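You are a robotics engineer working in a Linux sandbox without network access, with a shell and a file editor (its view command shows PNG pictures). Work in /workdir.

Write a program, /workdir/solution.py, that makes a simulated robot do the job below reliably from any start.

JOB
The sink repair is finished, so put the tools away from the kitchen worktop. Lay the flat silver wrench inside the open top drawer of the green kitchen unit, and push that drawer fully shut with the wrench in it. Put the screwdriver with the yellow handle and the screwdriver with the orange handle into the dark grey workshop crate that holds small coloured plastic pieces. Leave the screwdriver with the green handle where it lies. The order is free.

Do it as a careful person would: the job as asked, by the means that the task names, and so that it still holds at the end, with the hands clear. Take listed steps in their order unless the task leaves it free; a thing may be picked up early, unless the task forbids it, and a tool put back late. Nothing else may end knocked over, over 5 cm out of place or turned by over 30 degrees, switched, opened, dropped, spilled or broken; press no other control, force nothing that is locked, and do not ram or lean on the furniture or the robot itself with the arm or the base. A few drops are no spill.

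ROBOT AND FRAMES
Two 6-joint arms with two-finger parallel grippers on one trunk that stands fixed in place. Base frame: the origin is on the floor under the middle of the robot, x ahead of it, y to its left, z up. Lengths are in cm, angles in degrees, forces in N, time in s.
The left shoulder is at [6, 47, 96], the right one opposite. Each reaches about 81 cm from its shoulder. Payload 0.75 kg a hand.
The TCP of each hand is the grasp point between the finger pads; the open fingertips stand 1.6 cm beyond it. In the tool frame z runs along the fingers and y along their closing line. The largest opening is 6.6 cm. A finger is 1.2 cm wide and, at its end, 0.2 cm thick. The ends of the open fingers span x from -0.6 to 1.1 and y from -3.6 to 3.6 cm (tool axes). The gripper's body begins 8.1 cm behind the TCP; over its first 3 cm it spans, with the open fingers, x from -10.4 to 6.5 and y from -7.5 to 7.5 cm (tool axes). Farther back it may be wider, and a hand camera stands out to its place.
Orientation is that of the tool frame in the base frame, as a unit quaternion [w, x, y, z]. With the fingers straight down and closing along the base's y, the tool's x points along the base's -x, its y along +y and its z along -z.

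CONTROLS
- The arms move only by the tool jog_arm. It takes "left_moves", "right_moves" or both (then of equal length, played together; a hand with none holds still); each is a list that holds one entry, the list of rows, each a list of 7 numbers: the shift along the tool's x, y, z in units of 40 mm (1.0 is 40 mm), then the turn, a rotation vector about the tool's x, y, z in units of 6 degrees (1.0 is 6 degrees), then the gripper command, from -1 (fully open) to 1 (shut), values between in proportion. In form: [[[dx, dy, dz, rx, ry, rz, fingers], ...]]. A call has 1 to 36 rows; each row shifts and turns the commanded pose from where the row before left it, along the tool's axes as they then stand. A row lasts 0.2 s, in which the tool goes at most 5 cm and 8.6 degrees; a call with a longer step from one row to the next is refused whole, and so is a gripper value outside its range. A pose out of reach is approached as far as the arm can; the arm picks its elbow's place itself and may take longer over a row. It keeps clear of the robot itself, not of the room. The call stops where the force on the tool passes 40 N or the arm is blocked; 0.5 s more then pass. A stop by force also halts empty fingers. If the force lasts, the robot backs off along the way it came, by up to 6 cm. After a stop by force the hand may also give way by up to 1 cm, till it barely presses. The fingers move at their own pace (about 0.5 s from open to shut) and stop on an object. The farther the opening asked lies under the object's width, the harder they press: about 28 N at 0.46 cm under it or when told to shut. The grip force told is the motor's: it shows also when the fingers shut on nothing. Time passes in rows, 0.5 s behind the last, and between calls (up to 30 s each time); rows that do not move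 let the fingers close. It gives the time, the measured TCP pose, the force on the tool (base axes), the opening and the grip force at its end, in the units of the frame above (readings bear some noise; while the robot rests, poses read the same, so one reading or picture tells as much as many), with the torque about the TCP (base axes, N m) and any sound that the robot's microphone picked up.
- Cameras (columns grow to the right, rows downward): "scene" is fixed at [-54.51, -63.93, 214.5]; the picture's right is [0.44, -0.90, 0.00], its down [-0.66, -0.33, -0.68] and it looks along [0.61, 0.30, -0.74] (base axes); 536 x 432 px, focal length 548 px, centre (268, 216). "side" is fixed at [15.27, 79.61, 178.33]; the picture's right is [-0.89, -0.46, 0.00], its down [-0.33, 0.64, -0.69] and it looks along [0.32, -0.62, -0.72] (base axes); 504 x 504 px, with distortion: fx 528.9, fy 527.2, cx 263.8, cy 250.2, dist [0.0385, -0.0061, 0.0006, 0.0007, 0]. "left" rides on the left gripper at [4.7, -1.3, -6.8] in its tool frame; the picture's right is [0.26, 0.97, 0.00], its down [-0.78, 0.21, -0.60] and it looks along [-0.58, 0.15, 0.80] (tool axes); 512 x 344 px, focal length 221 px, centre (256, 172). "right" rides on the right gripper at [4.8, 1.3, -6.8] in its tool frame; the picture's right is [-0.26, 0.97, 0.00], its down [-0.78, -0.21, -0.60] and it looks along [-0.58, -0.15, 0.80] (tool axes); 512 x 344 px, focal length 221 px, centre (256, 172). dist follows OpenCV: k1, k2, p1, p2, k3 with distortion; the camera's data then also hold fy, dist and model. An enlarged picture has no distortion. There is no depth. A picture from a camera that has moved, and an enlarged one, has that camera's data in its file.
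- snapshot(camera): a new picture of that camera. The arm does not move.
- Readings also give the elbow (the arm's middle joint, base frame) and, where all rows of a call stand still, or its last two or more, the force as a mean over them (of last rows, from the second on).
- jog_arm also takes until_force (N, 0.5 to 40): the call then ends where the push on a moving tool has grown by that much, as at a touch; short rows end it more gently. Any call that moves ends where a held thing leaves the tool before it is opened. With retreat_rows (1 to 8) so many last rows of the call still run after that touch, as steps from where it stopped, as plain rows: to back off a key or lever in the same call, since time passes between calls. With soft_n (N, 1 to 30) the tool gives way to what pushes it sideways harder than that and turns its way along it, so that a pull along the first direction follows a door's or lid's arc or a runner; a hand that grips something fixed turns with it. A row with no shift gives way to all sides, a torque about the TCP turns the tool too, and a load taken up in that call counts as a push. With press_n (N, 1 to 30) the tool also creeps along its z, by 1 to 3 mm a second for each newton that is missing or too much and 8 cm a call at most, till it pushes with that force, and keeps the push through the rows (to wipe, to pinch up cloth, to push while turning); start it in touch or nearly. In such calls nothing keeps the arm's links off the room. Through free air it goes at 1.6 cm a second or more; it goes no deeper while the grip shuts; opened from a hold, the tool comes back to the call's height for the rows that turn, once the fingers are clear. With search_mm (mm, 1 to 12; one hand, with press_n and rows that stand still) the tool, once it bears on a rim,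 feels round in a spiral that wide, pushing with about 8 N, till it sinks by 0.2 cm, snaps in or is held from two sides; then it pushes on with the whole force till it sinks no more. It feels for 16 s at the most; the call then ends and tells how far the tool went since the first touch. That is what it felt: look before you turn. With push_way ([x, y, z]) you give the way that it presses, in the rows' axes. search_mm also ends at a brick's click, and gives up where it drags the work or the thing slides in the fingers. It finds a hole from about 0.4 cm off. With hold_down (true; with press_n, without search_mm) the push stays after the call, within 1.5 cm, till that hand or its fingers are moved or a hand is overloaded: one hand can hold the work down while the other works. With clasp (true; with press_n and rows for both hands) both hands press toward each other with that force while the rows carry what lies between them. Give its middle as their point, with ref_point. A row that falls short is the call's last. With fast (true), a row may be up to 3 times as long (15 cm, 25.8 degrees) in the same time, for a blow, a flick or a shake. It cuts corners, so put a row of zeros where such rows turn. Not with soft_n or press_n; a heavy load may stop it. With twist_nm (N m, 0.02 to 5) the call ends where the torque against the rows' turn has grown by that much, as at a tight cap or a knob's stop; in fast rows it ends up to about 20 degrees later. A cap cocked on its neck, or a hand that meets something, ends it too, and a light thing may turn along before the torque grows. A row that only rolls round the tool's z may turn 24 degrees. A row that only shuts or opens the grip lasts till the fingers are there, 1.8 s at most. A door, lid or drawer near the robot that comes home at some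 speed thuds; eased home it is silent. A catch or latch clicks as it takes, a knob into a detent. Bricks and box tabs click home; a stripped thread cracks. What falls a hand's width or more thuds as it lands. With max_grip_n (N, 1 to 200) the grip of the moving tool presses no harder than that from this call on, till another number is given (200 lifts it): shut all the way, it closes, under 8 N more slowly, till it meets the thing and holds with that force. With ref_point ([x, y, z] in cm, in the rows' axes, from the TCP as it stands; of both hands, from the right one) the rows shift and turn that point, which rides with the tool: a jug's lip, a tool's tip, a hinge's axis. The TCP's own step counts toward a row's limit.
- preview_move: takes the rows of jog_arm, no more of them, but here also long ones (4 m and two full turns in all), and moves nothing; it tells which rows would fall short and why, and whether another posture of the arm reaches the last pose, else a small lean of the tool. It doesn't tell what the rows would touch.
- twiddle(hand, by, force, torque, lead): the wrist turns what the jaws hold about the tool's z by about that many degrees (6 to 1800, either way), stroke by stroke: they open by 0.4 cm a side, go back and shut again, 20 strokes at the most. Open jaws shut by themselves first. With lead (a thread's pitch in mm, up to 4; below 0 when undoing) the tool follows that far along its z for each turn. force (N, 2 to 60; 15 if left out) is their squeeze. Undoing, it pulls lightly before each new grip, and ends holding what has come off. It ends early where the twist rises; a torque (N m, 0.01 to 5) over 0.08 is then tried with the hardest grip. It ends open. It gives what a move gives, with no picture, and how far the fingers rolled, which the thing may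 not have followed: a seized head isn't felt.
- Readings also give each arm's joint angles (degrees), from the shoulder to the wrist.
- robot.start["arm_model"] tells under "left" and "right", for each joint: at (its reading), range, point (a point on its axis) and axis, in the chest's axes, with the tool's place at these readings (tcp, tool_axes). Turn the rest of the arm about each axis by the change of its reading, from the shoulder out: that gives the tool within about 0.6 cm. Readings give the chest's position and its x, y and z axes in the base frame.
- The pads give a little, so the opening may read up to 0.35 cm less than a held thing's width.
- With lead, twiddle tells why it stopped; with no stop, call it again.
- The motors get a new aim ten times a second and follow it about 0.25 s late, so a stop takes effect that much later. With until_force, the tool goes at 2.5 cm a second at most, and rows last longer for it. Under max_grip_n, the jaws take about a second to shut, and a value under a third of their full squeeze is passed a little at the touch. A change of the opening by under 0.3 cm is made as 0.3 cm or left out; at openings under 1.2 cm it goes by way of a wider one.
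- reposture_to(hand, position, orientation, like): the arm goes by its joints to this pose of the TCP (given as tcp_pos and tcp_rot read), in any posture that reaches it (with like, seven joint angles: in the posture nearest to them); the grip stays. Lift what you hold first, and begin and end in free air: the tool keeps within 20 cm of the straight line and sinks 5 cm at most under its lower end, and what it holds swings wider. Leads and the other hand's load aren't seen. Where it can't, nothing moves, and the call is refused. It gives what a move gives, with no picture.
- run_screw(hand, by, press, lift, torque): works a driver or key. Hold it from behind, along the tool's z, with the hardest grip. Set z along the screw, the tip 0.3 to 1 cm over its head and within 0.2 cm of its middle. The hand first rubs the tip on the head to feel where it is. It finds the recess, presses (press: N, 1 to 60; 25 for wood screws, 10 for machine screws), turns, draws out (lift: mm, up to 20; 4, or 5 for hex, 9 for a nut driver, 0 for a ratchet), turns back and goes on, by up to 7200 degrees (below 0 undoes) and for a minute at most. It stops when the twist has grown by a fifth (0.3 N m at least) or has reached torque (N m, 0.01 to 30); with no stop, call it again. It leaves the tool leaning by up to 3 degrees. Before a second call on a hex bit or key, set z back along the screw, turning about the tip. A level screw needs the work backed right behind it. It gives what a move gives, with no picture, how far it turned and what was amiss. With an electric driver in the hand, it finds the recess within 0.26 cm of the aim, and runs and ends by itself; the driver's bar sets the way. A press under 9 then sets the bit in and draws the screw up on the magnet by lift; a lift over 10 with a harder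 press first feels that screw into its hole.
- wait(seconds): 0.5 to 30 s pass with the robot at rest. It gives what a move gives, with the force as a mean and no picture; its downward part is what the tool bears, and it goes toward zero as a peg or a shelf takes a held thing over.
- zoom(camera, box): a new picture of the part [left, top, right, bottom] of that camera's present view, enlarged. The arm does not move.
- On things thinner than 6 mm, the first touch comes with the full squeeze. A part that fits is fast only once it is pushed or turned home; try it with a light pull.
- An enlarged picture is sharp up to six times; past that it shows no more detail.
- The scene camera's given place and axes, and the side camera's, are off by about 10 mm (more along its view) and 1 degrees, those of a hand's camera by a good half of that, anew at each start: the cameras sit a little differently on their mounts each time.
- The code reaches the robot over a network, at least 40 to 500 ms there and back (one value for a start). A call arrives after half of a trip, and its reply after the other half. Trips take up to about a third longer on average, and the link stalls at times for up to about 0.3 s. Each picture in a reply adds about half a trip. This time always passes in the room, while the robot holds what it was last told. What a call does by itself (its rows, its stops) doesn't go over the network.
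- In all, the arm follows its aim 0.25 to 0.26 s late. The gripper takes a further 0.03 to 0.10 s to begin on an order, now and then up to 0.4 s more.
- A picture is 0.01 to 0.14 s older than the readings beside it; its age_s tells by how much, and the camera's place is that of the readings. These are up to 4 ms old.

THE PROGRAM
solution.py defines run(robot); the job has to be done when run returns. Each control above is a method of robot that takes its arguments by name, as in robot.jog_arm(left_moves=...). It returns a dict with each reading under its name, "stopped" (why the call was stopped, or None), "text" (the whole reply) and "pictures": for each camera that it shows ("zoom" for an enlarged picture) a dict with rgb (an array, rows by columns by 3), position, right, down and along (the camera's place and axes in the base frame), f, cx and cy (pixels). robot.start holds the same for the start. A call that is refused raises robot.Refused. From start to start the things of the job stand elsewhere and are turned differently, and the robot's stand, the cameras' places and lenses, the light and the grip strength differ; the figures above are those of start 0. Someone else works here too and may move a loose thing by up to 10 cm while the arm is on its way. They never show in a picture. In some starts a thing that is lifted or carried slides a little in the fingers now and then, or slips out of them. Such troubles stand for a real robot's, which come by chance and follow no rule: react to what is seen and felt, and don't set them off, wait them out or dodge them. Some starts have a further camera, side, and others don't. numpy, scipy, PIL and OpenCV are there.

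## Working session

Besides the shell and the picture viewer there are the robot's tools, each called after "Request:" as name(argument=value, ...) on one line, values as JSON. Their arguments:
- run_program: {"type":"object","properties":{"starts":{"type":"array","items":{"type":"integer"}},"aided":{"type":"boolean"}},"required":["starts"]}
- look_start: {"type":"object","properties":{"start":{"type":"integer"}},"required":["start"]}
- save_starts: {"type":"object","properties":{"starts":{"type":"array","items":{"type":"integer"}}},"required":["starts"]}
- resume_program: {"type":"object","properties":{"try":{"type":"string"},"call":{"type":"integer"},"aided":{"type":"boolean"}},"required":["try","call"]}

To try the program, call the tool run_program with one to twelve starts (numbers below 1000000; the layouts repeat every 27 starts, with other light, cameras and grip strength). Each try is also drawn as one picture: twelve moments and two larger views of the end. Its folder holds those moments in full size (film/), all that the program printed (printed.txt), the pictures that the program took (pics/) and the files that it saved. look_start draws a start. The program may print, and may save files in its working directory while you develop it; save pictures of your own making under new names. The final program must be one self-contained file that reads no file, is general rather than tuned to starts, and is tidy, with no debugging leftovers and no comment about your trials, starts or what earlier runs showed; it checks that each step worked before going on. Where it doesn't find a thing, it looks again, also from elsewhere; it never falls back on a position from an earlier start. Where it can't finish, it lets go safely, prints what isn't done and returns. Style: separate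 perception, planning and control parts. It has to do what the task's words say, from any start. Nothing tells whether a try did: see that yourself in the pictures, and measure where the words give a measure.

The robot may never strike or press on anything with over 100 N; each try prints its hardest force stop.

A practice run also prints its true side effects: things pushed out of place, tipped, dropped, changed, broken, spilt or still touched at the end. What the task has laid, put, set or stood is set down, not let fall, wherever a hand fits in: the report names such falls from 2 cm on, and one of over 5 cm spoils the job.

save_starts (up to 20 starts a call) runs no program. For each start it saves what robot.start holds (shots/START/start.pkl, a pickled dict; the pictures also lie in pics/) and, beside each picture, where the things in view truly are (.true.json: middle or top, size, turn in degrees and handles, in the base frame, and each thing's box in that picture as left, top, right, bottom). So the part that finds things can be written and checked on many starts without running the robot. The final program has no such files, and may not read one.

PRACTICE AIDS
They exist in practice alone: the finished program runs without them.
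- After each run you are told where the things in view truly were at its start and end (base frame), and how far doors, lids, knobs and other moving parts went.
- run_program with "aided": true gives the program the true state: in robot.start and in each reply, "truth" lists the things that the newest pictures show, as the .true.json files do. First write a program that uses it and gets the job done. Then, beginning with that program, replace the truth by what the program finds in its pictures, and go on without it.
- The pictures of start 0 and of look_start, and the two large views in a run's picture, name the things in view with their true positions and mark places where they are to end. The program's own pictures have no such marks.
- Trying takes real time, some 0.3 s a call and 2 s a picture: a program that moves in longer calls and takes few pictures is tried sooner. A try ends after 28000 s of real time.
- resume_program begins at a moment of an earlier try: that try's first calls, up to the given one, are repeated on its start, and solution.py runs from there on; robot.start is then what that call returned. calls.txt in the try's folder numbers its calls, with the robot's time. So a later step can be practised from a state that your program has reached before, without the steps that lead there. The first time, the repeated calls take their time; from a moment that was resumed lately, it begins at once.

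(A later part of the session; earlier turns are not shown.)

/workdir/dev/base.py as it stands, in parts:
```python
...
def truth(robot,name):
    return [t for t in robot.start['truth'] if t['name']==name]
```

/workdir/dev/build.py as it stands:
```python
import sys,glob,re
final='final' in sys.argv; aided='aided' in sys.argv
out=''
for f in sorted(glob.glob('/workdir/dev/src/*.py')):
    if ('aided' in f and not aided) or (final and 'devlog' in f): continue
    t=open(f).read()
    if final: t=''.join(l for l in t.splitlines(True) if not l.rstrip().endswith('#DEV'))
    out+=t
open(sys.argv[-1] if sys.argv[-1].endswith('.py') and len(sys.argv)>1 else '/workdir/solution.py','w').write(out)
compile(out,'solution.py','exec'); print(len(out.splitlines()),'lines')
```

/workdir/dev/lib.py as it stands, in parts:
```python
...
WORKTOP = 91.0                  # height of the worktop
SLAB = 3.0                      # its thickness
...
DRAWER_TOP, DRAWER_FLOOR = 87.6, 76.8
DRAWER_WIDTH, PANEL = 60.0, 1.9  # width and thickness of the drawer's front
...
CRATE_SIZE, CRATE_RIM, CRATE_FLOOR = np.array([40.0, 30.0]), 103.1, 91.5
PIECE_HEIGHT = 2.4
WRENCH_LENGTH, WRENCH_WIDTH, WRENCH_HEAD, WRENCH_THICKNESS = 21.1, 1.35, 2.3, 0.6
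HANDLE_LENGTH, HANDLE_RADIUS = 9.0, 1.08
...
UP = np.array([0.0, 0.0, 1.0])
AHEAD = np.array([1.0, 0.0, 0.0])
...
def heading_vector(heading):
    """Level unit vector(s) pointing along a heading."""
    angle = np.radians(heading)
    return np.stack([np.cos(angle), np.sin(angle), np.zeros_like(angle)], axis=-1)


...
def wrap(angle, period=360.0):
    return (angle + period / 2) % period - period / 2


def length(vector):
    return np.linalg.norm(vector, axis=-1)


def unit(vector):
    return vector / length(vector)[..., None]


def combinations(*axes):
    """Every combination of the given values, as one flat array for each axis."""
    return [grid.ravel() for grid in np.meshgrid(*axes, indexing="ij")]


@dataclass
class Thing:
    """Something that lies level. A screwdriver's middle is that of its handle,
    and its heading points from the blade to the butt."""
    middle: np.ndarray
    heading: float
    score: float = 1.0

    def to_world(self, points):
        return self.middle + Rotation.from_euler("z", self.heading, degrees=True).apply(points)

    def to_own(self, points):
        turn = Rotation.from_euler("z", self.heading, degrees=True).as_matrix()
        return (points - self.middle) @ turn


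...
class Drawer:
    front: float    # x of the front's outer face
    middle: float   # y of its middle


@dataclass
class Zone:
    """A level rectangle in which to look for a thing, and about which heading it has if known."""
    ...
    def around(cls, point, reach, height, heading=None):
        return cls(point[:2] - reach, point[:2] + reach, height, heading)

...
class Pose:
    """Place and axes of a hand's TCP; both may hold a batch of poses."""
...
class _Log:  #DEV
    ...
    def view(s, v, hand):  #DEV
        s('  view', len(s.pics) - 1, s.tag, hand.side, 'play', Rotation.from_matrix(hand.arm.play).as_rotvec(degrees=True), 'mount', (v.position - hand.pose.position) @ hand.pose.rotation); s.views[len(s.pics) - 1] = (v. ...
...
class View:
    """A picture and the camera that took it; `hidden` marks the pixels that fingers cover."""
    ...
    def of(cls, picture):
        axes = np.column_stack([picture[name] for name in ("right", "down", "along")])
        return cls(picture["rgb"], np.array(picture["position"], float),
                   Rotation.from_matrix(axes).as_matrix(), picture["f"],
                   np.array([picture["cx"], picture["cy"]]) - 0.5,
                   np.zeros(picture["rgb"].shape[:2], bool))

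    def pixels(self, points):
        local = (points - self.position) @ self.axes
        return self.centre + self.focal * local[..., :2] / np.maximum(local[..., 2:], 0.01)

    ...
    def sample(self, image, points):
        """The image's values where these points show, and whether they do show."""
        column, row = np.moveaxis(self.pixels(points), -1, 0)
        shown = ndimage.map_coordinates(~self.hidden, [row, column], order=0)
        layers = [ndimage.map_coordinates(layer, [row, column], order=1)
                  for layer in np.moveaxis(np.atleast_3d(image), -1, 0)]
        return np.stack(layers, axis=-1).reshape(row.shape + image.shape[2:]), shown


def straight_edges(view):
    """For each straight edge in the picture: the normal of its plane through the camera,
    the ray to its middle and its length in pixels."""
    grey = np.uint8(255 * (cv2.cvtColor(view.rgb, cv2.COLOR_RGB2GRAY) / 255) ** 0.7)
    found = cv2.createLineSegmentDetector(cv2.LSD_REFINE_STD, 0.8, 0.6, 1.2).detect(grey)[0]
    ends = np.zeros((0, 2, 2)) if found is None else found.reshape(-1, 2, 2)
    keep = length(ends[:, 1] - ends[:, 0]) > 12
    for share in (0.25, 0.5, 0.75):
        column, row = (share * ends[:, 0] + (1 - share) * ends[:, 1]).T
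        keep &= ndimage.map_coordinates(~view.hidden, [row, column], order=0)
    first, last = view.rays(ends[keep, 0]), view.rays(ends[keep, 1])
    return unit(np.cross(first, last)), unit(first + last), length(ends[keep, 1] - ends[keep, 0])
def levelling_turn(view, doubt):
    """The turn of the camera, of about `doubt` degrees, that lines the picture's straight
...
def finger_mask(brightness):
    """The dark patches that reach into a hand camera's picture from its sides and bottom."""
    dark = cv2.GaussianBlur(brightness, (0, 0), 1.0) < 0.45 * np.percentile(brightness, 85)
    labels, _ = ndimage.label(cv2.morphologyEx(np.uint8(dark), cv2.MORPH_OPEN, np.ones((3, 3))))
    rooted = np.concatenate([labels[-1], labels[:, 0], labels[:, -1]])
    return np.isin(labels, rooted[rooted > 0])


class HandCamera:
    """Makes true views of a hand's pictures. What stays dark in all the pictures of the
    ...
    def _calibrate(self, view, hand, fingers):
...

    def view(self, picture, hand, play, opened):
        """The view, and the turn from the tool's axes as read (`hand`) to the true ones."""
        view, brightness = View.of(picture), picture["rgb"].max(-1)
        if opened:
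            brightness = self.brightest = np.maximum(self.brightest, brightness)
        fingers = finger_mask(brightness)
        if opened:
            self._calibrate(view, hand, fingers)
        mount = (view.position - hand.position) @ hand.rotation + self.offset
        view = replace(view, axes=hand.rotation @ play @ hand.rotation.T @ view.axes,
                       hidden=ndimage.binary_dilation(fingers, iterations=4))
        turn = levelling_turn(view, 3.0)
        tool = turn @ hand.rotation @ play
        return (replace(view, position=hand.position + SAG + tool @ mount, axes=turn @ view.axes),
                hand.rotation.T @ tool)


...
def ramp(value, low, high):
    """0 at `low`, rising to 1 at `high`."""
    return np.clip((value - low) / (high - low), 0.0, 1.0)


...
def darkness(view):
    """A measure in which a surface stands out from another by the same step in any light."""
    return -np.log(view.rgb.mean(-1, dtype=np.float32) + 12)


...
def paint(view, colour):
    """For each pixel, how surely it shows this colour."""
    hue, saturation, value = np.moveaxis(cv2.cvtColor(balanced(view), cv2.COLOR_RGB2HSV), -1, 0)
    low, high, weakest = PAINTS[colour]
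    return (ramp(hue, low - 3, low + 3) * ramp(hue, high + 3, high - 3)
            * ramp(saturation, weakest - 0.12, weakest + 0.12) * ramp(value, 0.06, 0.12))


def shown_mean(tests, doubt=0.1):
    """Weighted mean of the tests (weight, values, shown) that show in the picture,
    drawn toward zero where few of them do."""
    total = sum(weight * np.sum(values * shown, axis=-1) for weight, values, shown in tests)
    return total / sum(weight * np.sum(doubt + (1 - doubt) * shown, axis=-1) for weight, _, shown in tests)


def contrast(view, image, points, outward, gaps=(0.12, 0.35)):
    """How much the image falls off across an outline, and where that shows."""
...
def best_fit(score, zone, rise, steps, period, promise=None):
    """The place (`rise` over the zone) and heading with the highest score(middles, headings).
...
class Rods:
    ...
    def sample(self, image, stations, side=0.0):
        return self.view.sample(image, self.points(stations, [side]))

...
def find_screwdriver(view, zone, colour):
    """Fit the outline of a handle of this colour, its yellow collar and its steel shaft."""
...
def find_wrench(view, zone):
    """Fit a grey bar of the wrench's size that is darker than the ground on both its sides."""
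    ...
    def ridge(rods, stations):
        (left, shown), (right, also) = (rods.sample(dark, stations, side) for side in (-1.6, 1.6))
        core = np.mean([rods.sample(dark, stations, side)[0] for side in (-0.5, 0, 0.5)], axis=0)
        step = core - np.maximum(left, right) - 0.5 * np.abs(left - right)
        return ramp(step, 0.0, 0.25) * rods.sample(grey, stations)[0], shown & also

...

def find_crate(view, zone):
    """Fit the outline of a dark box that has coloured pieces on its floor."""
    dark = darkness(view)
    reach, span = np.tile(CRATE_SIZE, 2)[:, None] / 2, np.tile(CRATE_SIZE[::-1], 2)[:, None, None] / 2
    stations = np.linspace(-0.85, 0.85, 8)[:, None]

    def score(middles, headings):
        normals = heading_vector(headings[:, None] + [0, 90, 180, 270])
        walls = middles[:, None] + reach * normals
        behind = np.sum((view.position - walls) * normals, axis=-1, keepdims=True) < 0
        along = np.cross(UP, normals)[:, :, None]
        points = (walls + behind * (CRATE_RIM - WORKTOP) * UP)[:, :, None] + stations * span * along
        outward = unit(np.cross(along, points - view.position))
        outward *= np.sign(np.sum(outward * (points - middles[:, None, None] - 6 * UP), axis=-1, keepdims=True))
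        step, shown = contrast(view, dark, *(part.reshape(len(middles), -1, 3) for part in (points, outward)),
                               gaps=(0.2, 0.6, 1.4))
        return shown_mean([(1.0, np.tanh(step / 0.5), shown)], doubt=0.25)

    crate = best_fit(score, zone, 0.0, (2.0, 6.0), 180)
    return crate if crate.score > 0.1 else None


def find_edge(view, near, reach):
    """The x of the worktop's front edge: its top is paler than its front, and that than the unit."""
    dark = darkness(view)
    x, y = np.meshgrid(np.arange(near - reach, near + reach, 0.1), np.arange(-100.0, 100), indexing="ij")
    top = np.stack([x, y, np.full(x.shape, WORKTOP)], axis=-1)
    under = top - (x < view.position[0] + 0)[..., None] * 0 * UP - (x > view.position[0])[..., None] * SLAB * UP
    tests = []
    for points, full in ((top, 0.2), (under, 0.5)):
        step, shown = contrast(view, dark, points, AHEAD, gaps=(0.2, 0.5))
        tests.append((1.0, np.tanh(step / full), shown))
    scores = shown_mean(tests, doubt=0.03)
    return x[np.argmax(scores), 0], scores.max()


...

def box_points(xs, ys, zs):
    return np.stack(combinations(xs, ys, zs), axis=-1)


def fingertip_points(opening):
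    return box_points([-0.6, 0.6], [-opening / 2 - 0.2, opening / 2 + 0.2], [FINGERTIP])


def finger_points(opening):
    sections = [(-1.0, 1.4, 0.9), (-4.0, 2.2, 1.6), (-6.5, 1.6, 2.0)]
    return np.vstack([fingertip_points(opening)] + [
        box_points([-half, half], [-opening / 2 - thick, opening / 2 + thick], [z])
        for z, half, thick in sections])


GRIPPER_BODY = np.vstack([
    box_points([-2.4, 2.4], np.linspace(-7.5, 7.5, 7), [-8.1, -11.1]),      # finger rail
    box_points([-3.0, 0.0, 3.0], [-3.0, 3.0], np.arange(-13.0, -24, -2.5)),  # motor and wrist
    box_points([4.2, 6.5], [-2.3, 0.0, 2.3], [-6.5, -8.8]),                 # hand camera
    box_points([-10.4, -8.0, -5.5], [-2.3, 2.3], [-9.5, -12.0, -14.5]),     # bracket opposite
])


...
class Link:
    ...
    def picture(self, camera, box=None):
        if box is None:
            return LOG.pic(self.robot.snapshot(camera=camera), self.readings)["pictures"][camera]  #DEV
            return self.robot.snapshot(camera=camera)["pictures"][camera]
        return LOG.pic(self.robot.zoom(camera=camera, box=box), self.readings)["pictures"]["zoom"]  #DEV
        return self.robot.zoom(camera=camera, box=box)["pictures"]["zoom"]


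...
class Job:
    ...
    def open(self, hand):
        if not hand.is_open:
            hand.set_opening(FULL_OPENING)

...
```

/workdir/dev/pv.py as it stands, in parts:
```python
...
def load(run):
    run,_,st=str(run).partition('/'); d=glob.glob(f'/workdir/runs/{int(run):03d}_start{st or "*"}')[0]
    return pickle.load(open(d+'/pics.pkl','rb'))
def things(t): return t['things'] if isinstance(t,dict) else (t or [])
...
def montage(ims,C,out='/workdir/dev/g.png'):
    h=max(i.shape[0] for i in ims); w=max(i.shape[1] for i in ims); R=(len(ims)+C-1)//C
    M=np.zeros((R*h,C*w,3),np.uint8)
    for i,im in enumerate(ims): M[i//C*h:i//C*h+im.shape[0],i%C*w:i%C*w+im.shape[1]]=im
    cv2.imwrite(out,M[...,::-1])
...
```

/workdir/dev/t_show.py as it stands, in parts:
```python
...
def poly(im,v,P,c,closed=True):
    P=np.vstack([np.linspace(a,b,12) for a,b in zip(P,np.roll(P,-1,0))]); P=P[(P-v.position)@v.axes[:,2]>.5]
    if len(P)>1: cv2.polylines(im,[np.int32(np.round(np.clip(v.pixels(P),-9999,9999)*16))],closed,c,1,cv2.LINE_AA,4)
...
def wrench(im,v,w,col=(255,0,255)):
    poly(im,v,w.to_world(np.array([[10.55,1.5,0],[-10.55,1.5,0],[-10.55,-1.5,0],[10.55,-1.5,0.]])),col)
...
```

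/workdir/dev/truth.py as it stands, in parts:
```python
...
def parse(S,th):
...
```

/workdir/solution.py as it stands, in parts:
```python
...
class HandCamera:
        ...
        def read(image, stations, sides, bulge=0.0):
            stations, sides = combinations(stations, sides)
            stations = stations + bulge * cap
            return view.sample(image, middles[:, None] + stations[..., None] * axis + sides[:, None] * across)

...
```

View /workdir/dev/g.png

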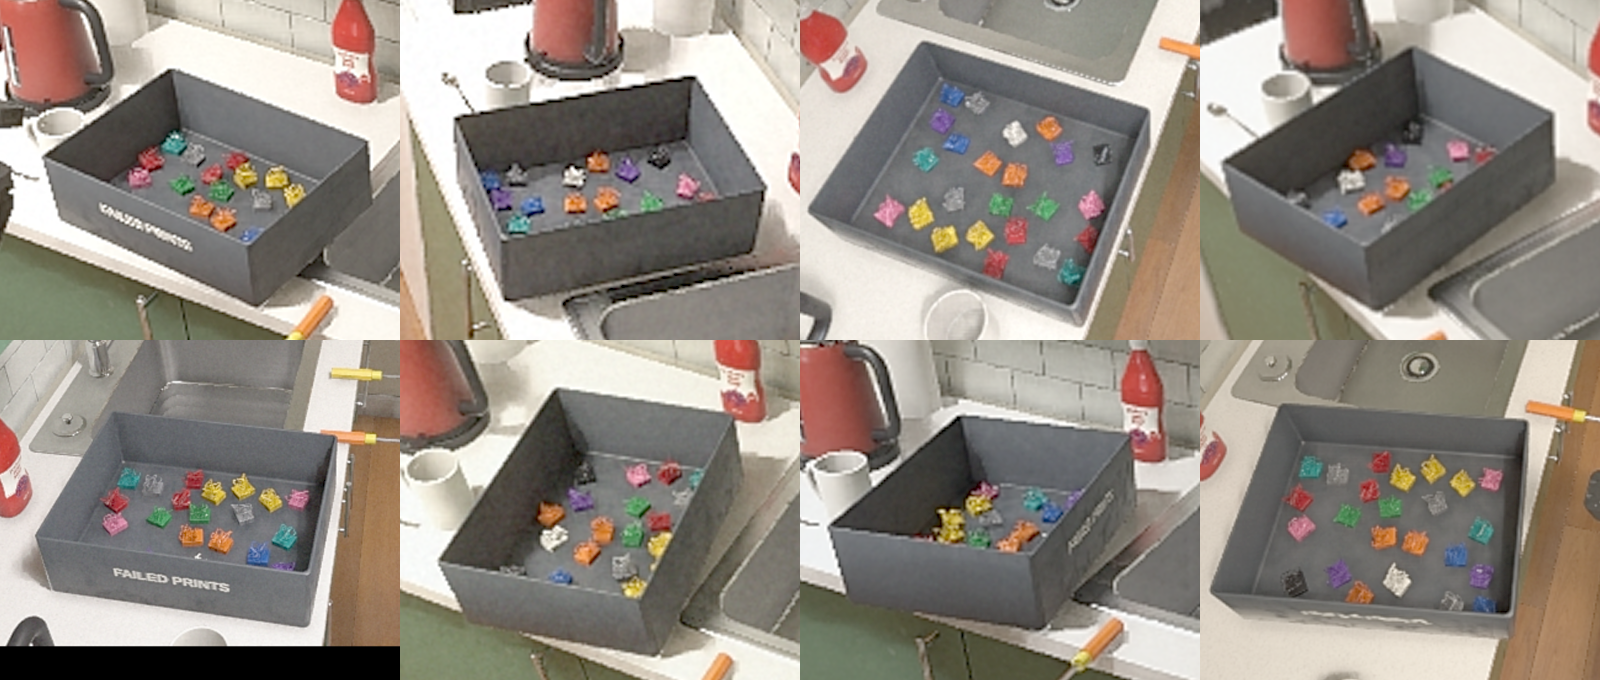

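```bash
cd /workdir && python3 - <<'E'
p='dev/src/12_finders.py'; t=open(p).read()
a=t.index('def find_crate'); b=t.index('def find_edge')
t=t[:a]+'''def crate_silhouette(view, middles, headings):
    """For a batch of crates, the first and last points of the eight strokes round each.
    A wall that faces the camera shows its foot there and any other its rim."""
    x, y = heading_vector(headings)[:, None], heading_vector(headings + 90)[:, None]
    signs = np.array([[1, -1], [1, 1], [-1, 1], [-1, -1]])

    def corners(size, height):
        own = signs * size / 2
        return middles[:, None] * [1, 1, 0] + own[:, :1] * x + own[:, 1:] * y + height * UP

    rim, foot = corners(CRATE_SIZE, CRATE_RIM), corners(CRATE_SIZE - 2 * CRATE_TAPER, WORKTOP)
    next_rim, next_foot = np.roll(rim, -1, axis=1), np.roll(foot, -1, axis=1)
    facing = np.sum(np.cross(foot - rim, next_rim - rim) * (view.position - rim), axis=-1, keepdims=True) > 0
    first, last = np.where(facing, foot, rim), np.where(facing, next_foot, next_rim)
    return np.hstack([first, last]), np.hstack([last, np.roll(first, -1, axis=1)])


def find_crate(view, zone):
    """Fit the outline of a dark, bluish grey box that has coloured pieces on its floor."""
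    red, _, blue = np.moveaxis(np.log(view.rgb + np.float32(12)), -1, 0)
    plastic = darkness(view) + BLUE * cv2.GaussianBlur(np.clip(blue - red, -0.3, 0.3), (0, 0), 1.0)
    coloured = cv2.GaussianBlur(paint(view, "any"), (0, 0), 3.0)
    stroke = np.repeat(np.arange(8), [8] * 4 + [3] * 4)
    share = np.concatenate([np.linspace(0.08, 0.92, 8)] * 4 + [[0.2, 0.5, 0.8]] * 4)[:, None]
    along, across = combinations(*[np.linspace(-0.35, 0.35, 5) * size for size in CRATE_SIZE])

    def score(middles, headings):
        first, last = (points[:, stroke] for points in crate_silhouette(view, middles, headings))
        points = first + share * (last - first)
        outward = unit(np.cross(points - view.position, last - first + 1e-6))
        step, shown = contrast(view, plastic, points, outward, gaps=(0.2, 0.6, 1.4))
        shown &= np.tile(length(last - first) > 1, 3)
        floor = (middles[:, None] + PIECE_HEIGHT * UP + along[:, None] * heading_vector(headings)[:, None]
                 + across[:, None] * heading_vector(headings + 90)[:, None])
        pieces = shown_mean([(1.0, *view.sample(coloured, floor))])
        return shown_mean([(1.0, np.tanh(step / 0.5), shown)], doubt=0.25) * ramp(pieces, -0.02, 0.04)

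    crate = best_fit(score, zone, 0.0, (2.0, 6.0), 180)
    return crate if crate.score > 0.1 else None


'''+t[b:]
t=t.replace("return ramp(step, 0.0, 0.25) * rods","return ramp(step, 0.0, 0.25) * ramp(step, 1.3, 0.9) * rods")
open(p,'w').write(t)
p='dev/src/00_head.py'; t=open(p).read()
t=t.replace("PIECE_HEIGHT = 2.4\n","CRATE_TAPER, PIECE_HEIGHT = 1.0, 2.4\nBLUE=3\n"); open(p,'w').write(t)
E
python3 dev/build.py dev/lib.py
cat > dev/t_crate.py <<'E'
import sys,pickle,time,numpy as np,cv2
sys.path.insert(0,'/workdir/dev'); import truth, lib as S, pv
np.set_printoptions(precision=2,suppress=True)
D=pickle.load(open('dev/scene.pkl','rb')); V=[]
for n in range(40):
    st=pickle.load(open(f'shots/{n}/start.pkl','rb')); V.append((S.replace(S.View.of(st['pictures']['scene']),axes=D[n][0]),truth.parse(S,D[n][1])))
for blue,taper in((3,1.),(3,0.),(3,.5),(1.5,.5),(5,.5)):
    S.BLUE=blue; S.CRATE_TAPER=taper; R=[]
    for v,o in V:
        c=S.find_crate(v,S.Zone.around(o['crate'].middle,8,91.,o['crate'].heading)); R.append([*(c.middle-o['crate'].middle)[:2],S.wrap(c.heading-o['crate'].heading,180),c.score])
    R=np.array(R); print(blue,taper,R.mean(0),R.std(0),np.abs(R).max(0),R[:,3].min())
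E
python3 dev/t_crate.py
```

```text
1392 lines
3 1.0 [-0.59 -0.58 -0.14  0.84] [1.   1.47 0.73 0.05] [3.33 7.15 2.02 0.92] 0.6531509206264834
3 0.0 [-0.1  -0.46  0.12  0.79] [0.88 1.24 1.1  0.07] [3.16 5.6  3.55 0.92] 0.642178048564412
3 0.5 [-0.37 -0.43 -0.2   0.83] [0.92 1.15 1.11 0.06] [3.21 5.12 3.07 0.92] 0.6336492224584652
1.5 0.5 [-0.36 -0.45 -0.07  0.79] [0.94 1.2  1.02 0.07] [3.22 5.12 3.1  0.91] 0.6088917406299447
5 0.5 [-0.35 -0.37  0.2   0.85] [0.96 0.95 0.98 0.06] [3.23 3.44 3.07 0.93] 0.6574174583209718
```

```bash
cd /workdir && rm -f dev/g.png; python3 dev/pv.py 8/4:2,3 8/2:2 8/7:2,3 8/1:2; for s in 2 4 7; do grep -h ' view .* left' runs/008_start$s/log.txt | head -4 | cut -c1-120; done
```

```text
  view 2 survey left play [ 2.02 -1.35 -3.89] mount [ 4.69 -1.2  -6.7 ]
  view 14 crate left play [ 3.09 -2.9  -0.78] mount [ 4.55 -1.19 -6.67]
  view 16 locate orange screwdriver left play [ 2.23 -1.17 -3.07] mount [ 3.36 -1.87 -6.87]
  view 17 hover orange screwdriver left play [ 2.17  0.09 -3.63] mount [ 3.52 -1.72 -6.57]
  view 2 survey left play [-0.56  2.15 -1.17] mount [ 5.46 -0.9  -7.5 ]
  view 12 crate left play [1.17 1.61 3.62] mount [ 5.5  -0.93 -7.45]
  view 14 locate orange screwdriver left play [-1.78  2.47 -2.06] mount [ 5.51 -1.   -7.42]
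  view 15 hover orange screwdriver left play [-2.37  0.22 -1.06] mount [ 5.44 -0.95 -7.33]
  view 2 survey left play [ 1.62  0.6  -2.29] mount [ 4.71 -1.68 -7.76]
  view 12 crate left play [ 2.53  0.11 -1.02] mount [ 4.62 -1.7  -7.74]
  view 14 locate orange screwdriver left play [2.89 0.44 0.01] mount [ 5.26 -1.05 -6.79]
  view 15 hover orange screwdriver left play [ 0.62  2.24 -1.8 ] mount [ 5.26 -1.06 -6.73]
```

View /workdir/dev/g.png

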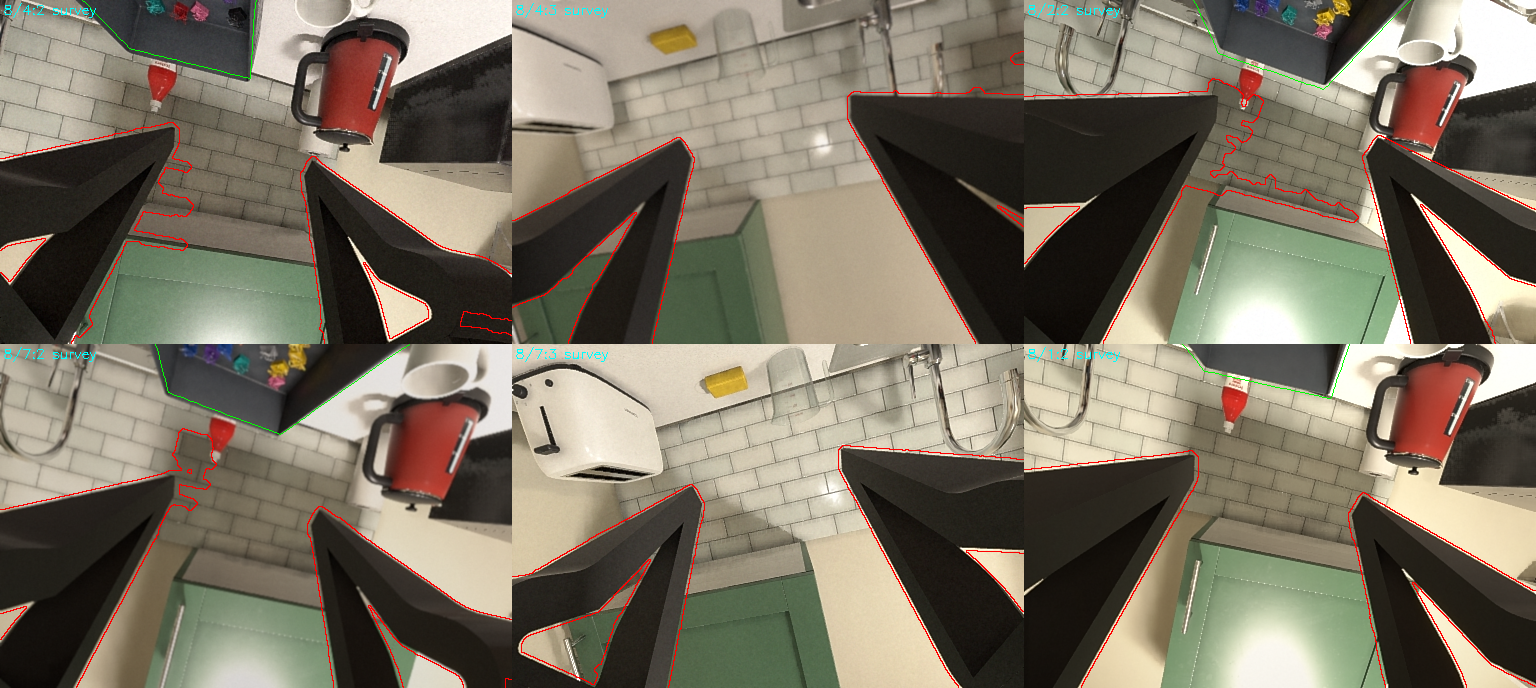

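```bash
cd /workdir && python3 - <<'E'
p='dev/src/12_finders.py'; t=open(p).read()
a=t.index('def crate_silhouette')
t=t[:a]+'''def silhouette_contrast(view, image, corners, gaps):
    """For a batch of boxes, how the image falls off round each one's outline, and where that shows.
    A wall that faces the camera adds its foot to the outline, and any other its top."""
    top, foot = corners[:, :4], corners[:, 4:]
    next_top, next_foot = np.roll(top, -1, axis=1), np.roll(foot, -1, axis=1)
    facing = np.sum(np.cross(foot - top, next_top - top) * (view.position - top), axis=-1, keepdims=True) > 0
    first, last = np.where(facing, foot, top), np.where(facing, next_foot, next_top)
    stroke = np.repeat(np.arange(8), [8] * 4 + [3] * 4)
    share = np.concatenate([np.linspace(0.08, 0.92, 8)] * 4 + [[0.2, 0.5, 0.8]] * 4)[:, None]
    first, last = np.hstack([first, last])[:, stroke], np.hstack([last, np.roll(first, -1, axis=1)])[:, stroke]
    points = first + share * (last - first)
    outward = unit(np.cross(points - view.position, last - first + 1e-6))
    step, shown = contrast(view, image, points, outward, gaps)
    return step, shown & np.tile(length(last - first) > 1, len(gaps))


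def find_crate(view, zone):
    """Fit the outline of a dark, bluish grey box that has coloured pieces on its floor."""
    red, _, blue = np.moveaxis(np.log(view.rgb + np.float32(12)), -1, 0)
    plastic = darkness(view) + 4 * cv2.GaussianBlur(np.clip(blue - red, -0.3, 0.3), (0, 0), 1.0)
    coloured = cv2.GaussianBlur(paint(view, "any"), (0, 0), 3.0)
    floor = box_points(*np.outer(CRATE_SIZE, np.linspace(-0.35, 0.35, 5)), [PIECE_HEIGHT])

    def score(middles, headings):
        step, shown = silhouette_contrast(view, plastic, placed(CRATE_CORNERS, middles, headings), (0.2, 0.6, 1.4))
        pieces = shown_mean([(1.0, *view.sample(coloured, placed(floor, middles, headings)))])
        return shown_mean([(1.0, np.tanh(step / 0.5), shown)], doubt=0.25) * ramp(pieces, -0.02, 0.04)

    crate = best_fit(score, zone, 0.0, (2.0, 6.0), 180)
    return crate if crate.score > 0.1 else None


def find_drawer(view, zone):
    """Fit the outline of a green front that stands out from the unit, with a pale floor behind it."""
    green = cv2.GaussianBlur(paint(view, "green"), (0, 0), 0.7)
    pale = ramp(view.rgb.min(-1) / np.percentile(view.rgb.min(-1), 90), 0.3, 0.5) * (1 - green)
    panel = box_corners([PANEL, DRAWER_WIDTH], DRAWER_TOP - DRAWER_FLOOR) + PANEL / 2 * AHEAD
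    floor = box_points([8.0, 11.0], np.linspace(-0.4, 0.4, 7) * DRAWER_WIDTH, [0.0])
    sides = box_points([5.0, 9.0, 13.0], [-DRAWER_WIDTH / 2, DRAWER_WIDTH / 2], [DRAWER_TOP - DRAWER_FLOOR - 2])

    def score(middles, _):
        middles = middles[:, None]
        outline = shown_mean([(1.0, *silhouette_contrast(view, green, middles + panel, (0.2, 0.6, 1.4))),
                              (1.0, *contrast(view, pale, middles + sides, np.sign(sides) * [0, 1, 0], (1.0, 2.0, 3.0)))])
        return outline * shown_mean([(1.0, *view.sample(pale, middles + floor))])

    front = best_fit(score, replace(zone, heading=0.0), 0.0, (1.5, 1.0), 360)
    return Drawer(*front.middle[:2], front.score) if front.score > 0.0 else None


def find_edge(view, near, reach):
    """The x of the worktop's front edge: its top is paler than its front, and that than the unit."""
    dark = darkness(view)
    x, y = np.meshgrid(np.arange(near - reach, near + reach, 0.1), np.arange(-100.0, 100), indexing="ij")
    tests = []
    for below, full in ((0.0, 0.2), (SLAB, 0.5)):
        points = np.stack([x, y, WORKTOP - below * (x > view.position[0])], axis=-1)
        step, shown = contrast(view, dark, points, AHEAD, gaps=(0.2, 0.5))
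        tests.append((1.0, np.tanh(step / full), shown))
    scores = shown_mean(tests, doubt=0.03)
    return x[np.argmax(scores), 0], scores.max()


class Clutter:
    """How surely each place on the crate's floor is taken; 0.5 where no view shows it."""

    CELL = 0.25

    def __init__(self, *sightings):
        """Each sighting is a view and the crate as it shows there; the later ones prevail."""
        along, across = np.meshgrid(*[np.arange(-size / 2, size / 2, self.CELL) for size in CRATE_SIZE], indexing="ij")
        self.map = np.full(along.shape, 0.5)
        for view, crate in sightings:
            points = crate.to_world(np.stack([along, across, np.full(along.shape, 1.5)], axis=-1))
            sight = view.position - points
            at_rim = crate.to_own(points + sight * (CRATE_RIM - points[..., 2:]) / sight[..., 2:])
            dark, shown = view.sample(darkness(view), points)
            odd = np.abs(dark - ndimage.median_filter(dark, 25))
            taken = np.maximum(view.sample(paint(view, "any"), points)[0], ramp(odd, 0.08, 0.2))
            shown &= (np.abs(at_rim[..., :2]) < CRATE_SIZE / 2 - 1).all(-1)
            self.map[shown] = ramp(ndimage.gaussian_filter(taken, 2), 0.15, 0.5)[shown]

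    def at(self, own_points):
        cells = (own_points[..., :2] + CRATE_SIZE / 2) / self.CELL
        return ndimage.map_coordinates(self.map, np.moveaxis(cells, -1, 0), order=0, cval=1.0)
'''
open(p,'w').write(t)

p='dev/src/00_head.py'; t=open(p).read()
t=t.replace("CRATE_TAPER, PIECE_HEIGHT = 1.0, 2.4\nBLUE=3\n","CRATE_TAPER, PIECE_HEIGHT = 0.7, 2.4\n")
t=t.replace('''@dataclass
class Thing:''','''def box_points(xs, ys, zs):
    return np.stack(combinations(xs, ys, zs), axis=-1)


def box_corners(size, height, taper=0.0):
    """Of a box that stands on the origin: the top corners anticlockwise, then those under them."""
    signs = np.array([[1, -1], [1, 1], [-1, 1], [-1, -1]])
    half = np.array(size) / 2
    return np.block([[signs * half, np.full((4, 1), height)], [signs * (half - taper), np.zeros((4, 1))]])


def placed(points, middles, headings):
    """A thing's own points at each of a batch of places and headings."""
    along, across = heading_vector(headings)[:, None], heading_vector(headings + 90)[:, None]
    return middles[:, None] + points[:, :1] * along + points[:, 1:2] * across + points[:, 2:] * UP


CRATE_CORNERS = box_corners(CRATE_SIZE, CRATE_RIM - WORKTOP, CRATE_TAPER)


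@dataclass
class Thing:''')
t=t.replace('''        return self.middle + Rotation.from_euler("z", self.heading, degrees=True).apply(points)

    def to_own(self, points):
        turn = Rotation.from_euler("z", self.heading, degrees=True).as_matrix()
        return (points - self.middle) @ turn
''','''        return self.middle + points @ self.axes.T

    def to_own(self, points):
        return (points - self.middle) @ self.axes
''').replace('''    score: float = 1.0

    def to_world''','''    score: float = 1.0

    @property
    def axes(self):
        return Rotation.from_euler("z", self.heading, degrees=True).as_matrix()

    def to_world''').replace("    middle: float   # y of its middle\n","    middle: float   # y of its middle\n    score: float = 1.0\n")
open(p,'w').write(t)
p='dev/src/20_planning.py'; t=open(p).read()
t=t.replace('''def box_points(xs, ys, zs):
    return np.stack(combinations(xs, ys, zs), axis=-1)


''',''); open(p,'w').write(t)

p='dev/src/10_views.py'; t=open(p).read()
t=t.replace('''        return np.stack(layers, axis=-1).reshape(row.shape + image.shape[2:]), shown
''','''        return np.stack(layers, axis=-1).reshape(row.shape + image.shape[2:]), shown

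    def without(self, crate):
        """This view with the crate hidden too."""
        if crate is None:
            return self
        corners = crate.to_world(box_corners(CRATE_SIZE + 5, CRATE_RIM - WORKTOP + 2))
        points = np.linspace(corners[:, None], corners, 8).reshape(-1, 3)
        points = points[(points - self.position) @ self.axes[:, 2] > 3]
        hidden = np.uint8(self.hidden)
        if len(points):
            cv2.fillConvexPoly(hidden, cv2.convexHull(np.int32(self.pixels(points))), 1)
        return replace(self, hidden=hidden > 0)
''')
t=t.replace('''    def view(self, picture, hand, play, opened):
        """The view, and the turn from the tool's axes as read (`hand`) to the true ones."""
        view, brightness = View.of(picture), picture["rgb"].max(-1)
        if opened:
            brightness = self.brightest = np.maximum(self.brightest, brightness)
        fingers = finger_mask(brightness)
        if opened:
            self._calibrate(view, hand, fingers)
''','''    def view(self, picture, hand, play, crate):
        """The open hand's view, and the turn from the tool's axes as read (`hand`) to the true
        ones. The crate, which is not square to the kitchen, has no say in that."""
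        view = View.of(picture)
        self.brightest = np.maximum(self.brightest, view.rgb.max(-1))
        fingers = finger_mask(self.brightest)
        self._calibrate(view, hand, fingers)
''').replace("turn = levelling_turn(view, 3.0)","turn = levelling_turn(view.without(crate), 3.0)")
open(p,'w').write(t)
E
python3 dev/build.py dev/lib.py
cat > dev/rp.py <<'E'
# replay of hand views with the present code
import sys,pickle,numpy as np,cv2
sys.path.insert(0,'/workdir/dev'); import truth, lib as S, pv
def replay(run,skip=('touch','entry')):
    P,_=pv.load(run); st=int(run.split('/')[1]); o=truth.parse(S,truth.things(st%27))
    cams={s:S.HandCamera(P[0][1][s]) for s in('left','right')}; play={s:np.eye(3) for s in cams}; out={}
    for i,(tag,pics,tr,rd) in enumerate(P):
        s=list(pics)[0]
        if i==0 or s not in cams or rd[s+'_width']<6.5: continue
        w,x,y,z=rd[s+'_tcp_rot']; pose=S.Pose(np.array(rd[s+'_tcp_pos']),S.Rotation.from_quat([x,y,z,w]).as_matrix())
        v,play[s]=cams[s].view(pics[s],pose,play[s],o['crate']); out[i]=(tag,s,v,tr,play[s])
    return o,out
if __name__=='__main__':
    R={r:replay(r) for r in sys.argv[1:]}
    pickle.dump(R,open('/workdir/dev/replay.pkl','wb'))
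E
time python3 dev/rp.py 7/0 8/1 8/2 8/4 8/7 8/21 8/23
cat > dev/t_hand.py <<'E'
import sys,pickle,time,numpy as np,cv2
sys.path.insert(0,'/workdir/dev'); import truth, lib as S, pv, t_show as T
np.set_printoptions(precision=1,suppress=True)
R=pickle.load(open('dev/replay.pkl','rb')); what=sys.argv[1]; ims=[]
for run,(o,V) in R.items():
    out=run; e=o['edge']; seen=set()
    for i,(tag,s,v,tr,play) in V.items():
        im=v.rgb.copy()
        if what=='crate' and tag in('crate','end'):
            c=S.find_crate(v,S.Zone.around(o['crate'].middle,14,91.)); out+=' | %d '%i+('None' if c is None else '%4.1f %4.1f %2.0f s%.2f'%(*(c.middle-o['crate'].middle)[:2],S.wrap(c.heading-o['crate'].heading,180),c.score))
            if c and tag not in seen:
                T.crate(im,v,c); m=S.Clutter((v,c)).map; im[-m.shape[0]:,:m.shape[1]]=np.uint8(255*m)[...,None]; ims.append(im); seen.add(tag)
        if what=='drawer' and tag in('drawer','shut','check wrench'):
            d=S.find_drawer(v,S.Zone(np.array([e-42,-110]),np.array([e-8,-20]),S.DRAWER_FLOOR)); out+=' | %d%s '%(i,tag[0])+('None' if d is None else '%4.1f %4.1f s%.2f'%(d.front-o['drawer'].front,d.middle-o['drawer'].middle,d.score))
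            if d and tag not in seen:
                T.poly(im,v,np.array([[d.front+x,d.middle+y,87.6] for x,y in((0,-30),(0,30),(1.9,30),(1.9,-30))]),(255,0,255)); ims.append(im); seen.add(tag)
        if what=='edge' and tag.split()[0] in('locate','crate','drawer','hover') and (tag,s) not in seen:
            seen.add((tag,s)); x,sc=S.find_edge(v,e,4); out+=' |%s%s %.1f %.2f'%(tag[0],s[0],x-e,sc)
        if what=='wrench' and 'wrench' in tag:
            w=[t for t in pv.things(tr) if 'wrench' in t['name']]
            if not w: continue
            w=S.Thing(np.array(w[0]['centre']),w[0]['yaw']+90.); h=91. if w.middle[2]>85 else S.DRAWER_FLOOR
            z=S.Zone.around(w.middle,3,h,w.heading) if 'hover' in tag else S.Zone(np.array([e,-85]),np.array([e+33,20]),h) if h>85 else S.Zone(np.array([e-28,-100]),np.array([e+5,-45]),h)
            f=S.find_wrench(v,z)
            if (tag in seen): continue
            seen.add(tag); out+=' | %d%s '%(i,tag[0])+('None' if f is None else '%4.1f %4.1f %2.0f s%.2f'%(*w.to_own(f.middle)[:2],S.wrap(f.heading-w.heading,180),f.score))
            if f: T.wrench(im,v,f)
            ims.append(im)
    print(out)
if ims: pv.montage(ims[int(sys.argv[2]) if len(sys.argv)>2 else 0:][:9],3)
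E
python3 dev/t_hand.py edge; python3 dev/t_hand.py wrench;  python3 dev/t_hand.py drawer; rm -f dev/g.png; python3 dev/t_hand.py crate
```

```text
1454 lines
7/0 |dr 0.1 0.57 |lr 2.6 0.03 |hr -4.0 0.00 |cl 1.1 0.73 |ll 1.0 0.66 |hl 0.9 0.49 |ll 0.6 0.68 |lr 0.6 0.71 |hr 0.8 0.41
8/1 |dr 0.5 0.60 |lr 0.7 0.52 |hr 0.8 0.51 |cl 0.9 0.65 |ll 1.0 0.60 |hl 1.3 0.53 |ll 0.8 0.75 |lr 0.5 0.74 |hr -0.5 0.37 |hl -4.0 0.00
8/2 |dr 0.3 0.71 |lr 0.9 0.47 |hr 3.0 0.03 |cl -0.3 0.62 |ll 1.1 0.44 |hl 0.9 0.52 |ll 0.6 0.75 |lr 0.4 0.73 |hr 0.7 0.59 |hl 0.7 0.48
8/4 |dr -2.5 0.41 |lr 0.8 0.49 |hr 1.1 0.14 |cl -4.0 0.00 |ll 0.3 0.74 |hl 0.4 0.52 |ll 0.8 0.81 |lr 0.7 0.56 |hr -0.5 0.29
8/7 |dr 0.2 0.55 |lr -4.0 0.00 |hr -4.0 0.00 |cl -4.0 0.00 |ll 0.8 0.73 |hl 1.2 0.60 |ll 0.7 0.70 |lr 0.9 0.69 |hr 1.0 0.45
8/21 |dr 0.0 0.62 |lr -4.0 0.00 |hr -4.0 0.00 |cl 0.2 0.14 |ll 0.7 0.50 |hl 1.2 0.43 |ll 0.7 0.74 |lr 0.5 0.73 |hr 0.7 0.49 |hl 1.0 0.65
8/23 |dr 0.9 0.54 |lr 1.2 0.64 |hr -4.0 0.00 |cl 1.3 0.39 |ll 1.1 0.76 |hl 1.1 0.55 |ll 0.7 0.72 |hl 0.9 0.55
7/0 | 6l  0.2  0.0 -0 s0.84 | 7h  0.6  0.0  1 s0.67 | 8c -1.3 -0.4 -1 s0.82
8/1 | 6l  0.3 -0.1  0 s0.84 | 7h  0.9 -0.1  0 s0.92
8/2 | 6l  0.1  0.0 -0 s0.89 | 7h -0.4  0.3 -0 s0.79
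8/4 | 6l -0.7  0.4  0 s0.81 | 7h  0.1  0.2  1 s0.89 | 9c  0.4 -0.5 -1 s0.81
8/7 | 6l -0.6 -0.1  0 s0.82 | 7h -2.1 -0.2 -1 s0.50 | 9c  0.1 -0.2 -1 s0.85
8/21 | 6l -0.4  0.3 -0 s0.86 | 7h -1.6 -0.5 -2 s0.82
8/23 | 6l  1.8  0.3  1 s0.81 | 7h -0.2  0.0  0 s0.58 | 9c  0.0 -0.7 -0 s0.87
7/0 | 4d  0.0  0.4 s0.42 | 8c -3.0  1.8 s0.20 | 9d  0.3  0.2 s0.44
8/1 | 4d  0.3  1.4 s0.42 | 9d  0.2  0.1 s0.46
8/2 | 4d  0.2 -3.9 s0.46 | 9d -0.0  1.0 s0.45
8/4 | 4d  0.3  2.3 s0.37 | 9c  0.9  1.4 s0.32 | 10d  0.9  2.0 s0.39 | 11s  8.5 -17.3 s0.07
8/7 | 4d  0.1  0.9 s0.42 | 9c  1.0 -10.4 s0.22 | 10d  0.4  0.4 s0.42 | 11s  4.5 -34.8 s0.10
8/21 | 4d  0.1  0.4 s0.40 | 19d  0.0  0.5 s0.43
8/23 | 4d  0.5 -14.4 s0.40 | 9c -2.4 -9.4 s0.24 | 10d  0.2 -4.7 s0.51 | 11s -11.0 -41.5 s0.16
7/0 | 10  0.3 -0.2 -0 s0.81 | 16  0.2  0.0  0 s0.80 | 21  0.7  0.1 -0 s0.78 | 27  0.5  0.4  1 s0.80 | 33  0.8  0.5  2 s0.80 | 42  0.2  0.2 -0 s0.80
8/1 | 15 -1.6 -0.4 -1 s0.66 | 22 -1.7 -0.7  1 s0.61 | 31 -1.8 -1.2 -2 s0.65 | 48 -3.0 -1.1 -0 s0.62
8/2 | 14 -2.0 -0.1 -1 s0.62 | 21 -8.0 -1.7 -1 s0.58 | 33 -0.5 -0.5 -1 s0.67
8/4 | 12  7.7 -1.9 -1 s0.56 | 19  2.2 -1.3 -3 s0.75 | 30  0.7 -0.5 -1 s0.76 | 40  0.4 -0.5 -1 s0.75
8/7 | 12  1.4 -0.4  1 s0.66 | 19 -0.2  0.5  1 s0.71 | 29 -0.2 -0.6 -2 s0.66 | 38  0.3 -0.4 -1 s0.74
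8/21 | 34 -0.8 -0.3 -1 s0.67 | 40 -1.6 -0.5  0 s0.64 | 50 -1.5 -0.3 -1 s0.61 | 62 -1.6 -0.2 -1 s0.61
8/23 | 12  1.0 -0.1  1 s0.74 | 19  0.9  0.2  2 s0.67 | 26  0.4  0.1  1 s0.77
real	0m8.607s
user	0m7.453s
sys	0m0.991s
```

View /workdir/dev/g.png

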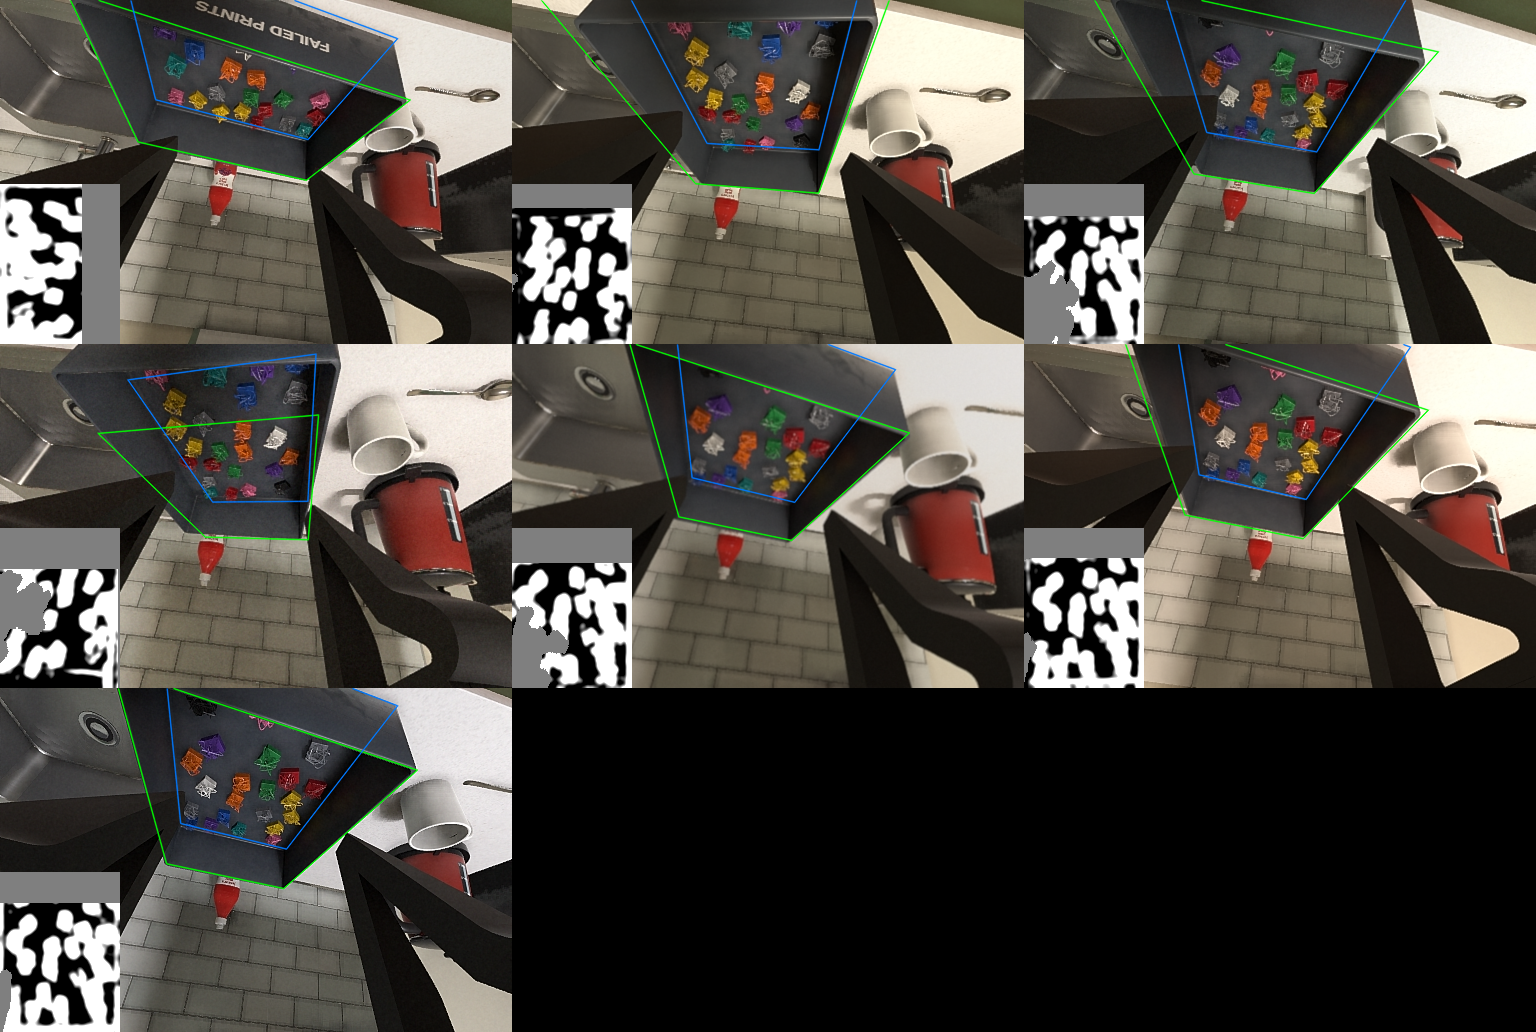

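```bash
cd /workdir && cat > dev/t_crate.py <<'E'
import sys,pickle,time,numpy as np,cv2
sys.path.insert(0,'/workdir/dev'); import truth, lib as S, pv
np.set_printoptions(precision=2,suppress=True,linewidth=200)
D=pickle.load(open('dev/scene.pkl','rb')); R=[]
for n in range(40):
    st=pickle.load(open(f'shots/{n}/start.pkl','rb')); v=S.replace(S.View.of(st['pictures']['scene']),axes=D[n][0]); o=truth.parse(S,D[n][1]); e=o['edge']
    c=S.find_crate(v,S.Zone(np.array([e+5,-70]),np.array([e+35,90]),91.))
    t=S.find_screwdriver(v,S.Zone.around(o['orange'].middle,5,91.,0.),'orange')
    d=(t.middle-o['orange'].middle)[:2] if t else np.zeros(2)
    R.append([*((c.middle-o['crate'].middle)[:2]-d),S.wrap(c.heading-o['crate'].heading,180),c.score])
    if not t or np.abs(R[-1][:2]).max()>1 or abs(R[-1][2])>1.8 or c.score<.68: print(n,np.array(R[-1]),d,t is None)
R=np.array(R); print(R.mean(0),R.std(0),np.abs(R).max(0),R[:,3].min())
E
time python3 dev/t_crate.py
```

```text
0 [-0.08 -1.17  0.77  0.78] [-1.49 -2.51] False
3 [-0.42 -1.16 -0.72  0.88] [-0.56  0.09] False
4 [-0.94 -1.11  0.31  0.65] [-2.24 -1.31] False
6 [-0.41 -0.08  0.76  0.8 ] [0. 0.] True
11 [-0.13 -0.94  1.82  0.85] [-1.11  0.1 ] False
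15 [ 0.94  0.67 -0.58  0.9 ] [0. 0.] True
20 [-0.17 -0.5  -2.02  0.73] [ 0.09 -0.44] False
27 [ 2.43  0.35 -0.25  0.81] [-3.14 -0.7 ] False
28 [-0.18 -1.2  -1.25  0.8 ] [-1.97 -0.01] False
30 [-0.25 -1.47 -0.27  0.89] [-0.45  1.04] False
32 [ 0.77  1.74 -0.18  0.89] [0. 0.] True
33 [-1.64 -2.62 -1.65  0.7 ] [-0.17 -2.35] False
[-0.09 -0.3  -0.01  0.84] [0.58 0.71 0.73 0.06] [2.43 2.62 2.02 0.93] 0.6524441232158162
real	0m58.923s
user	0m49.628s
sys	0m9.393s
```

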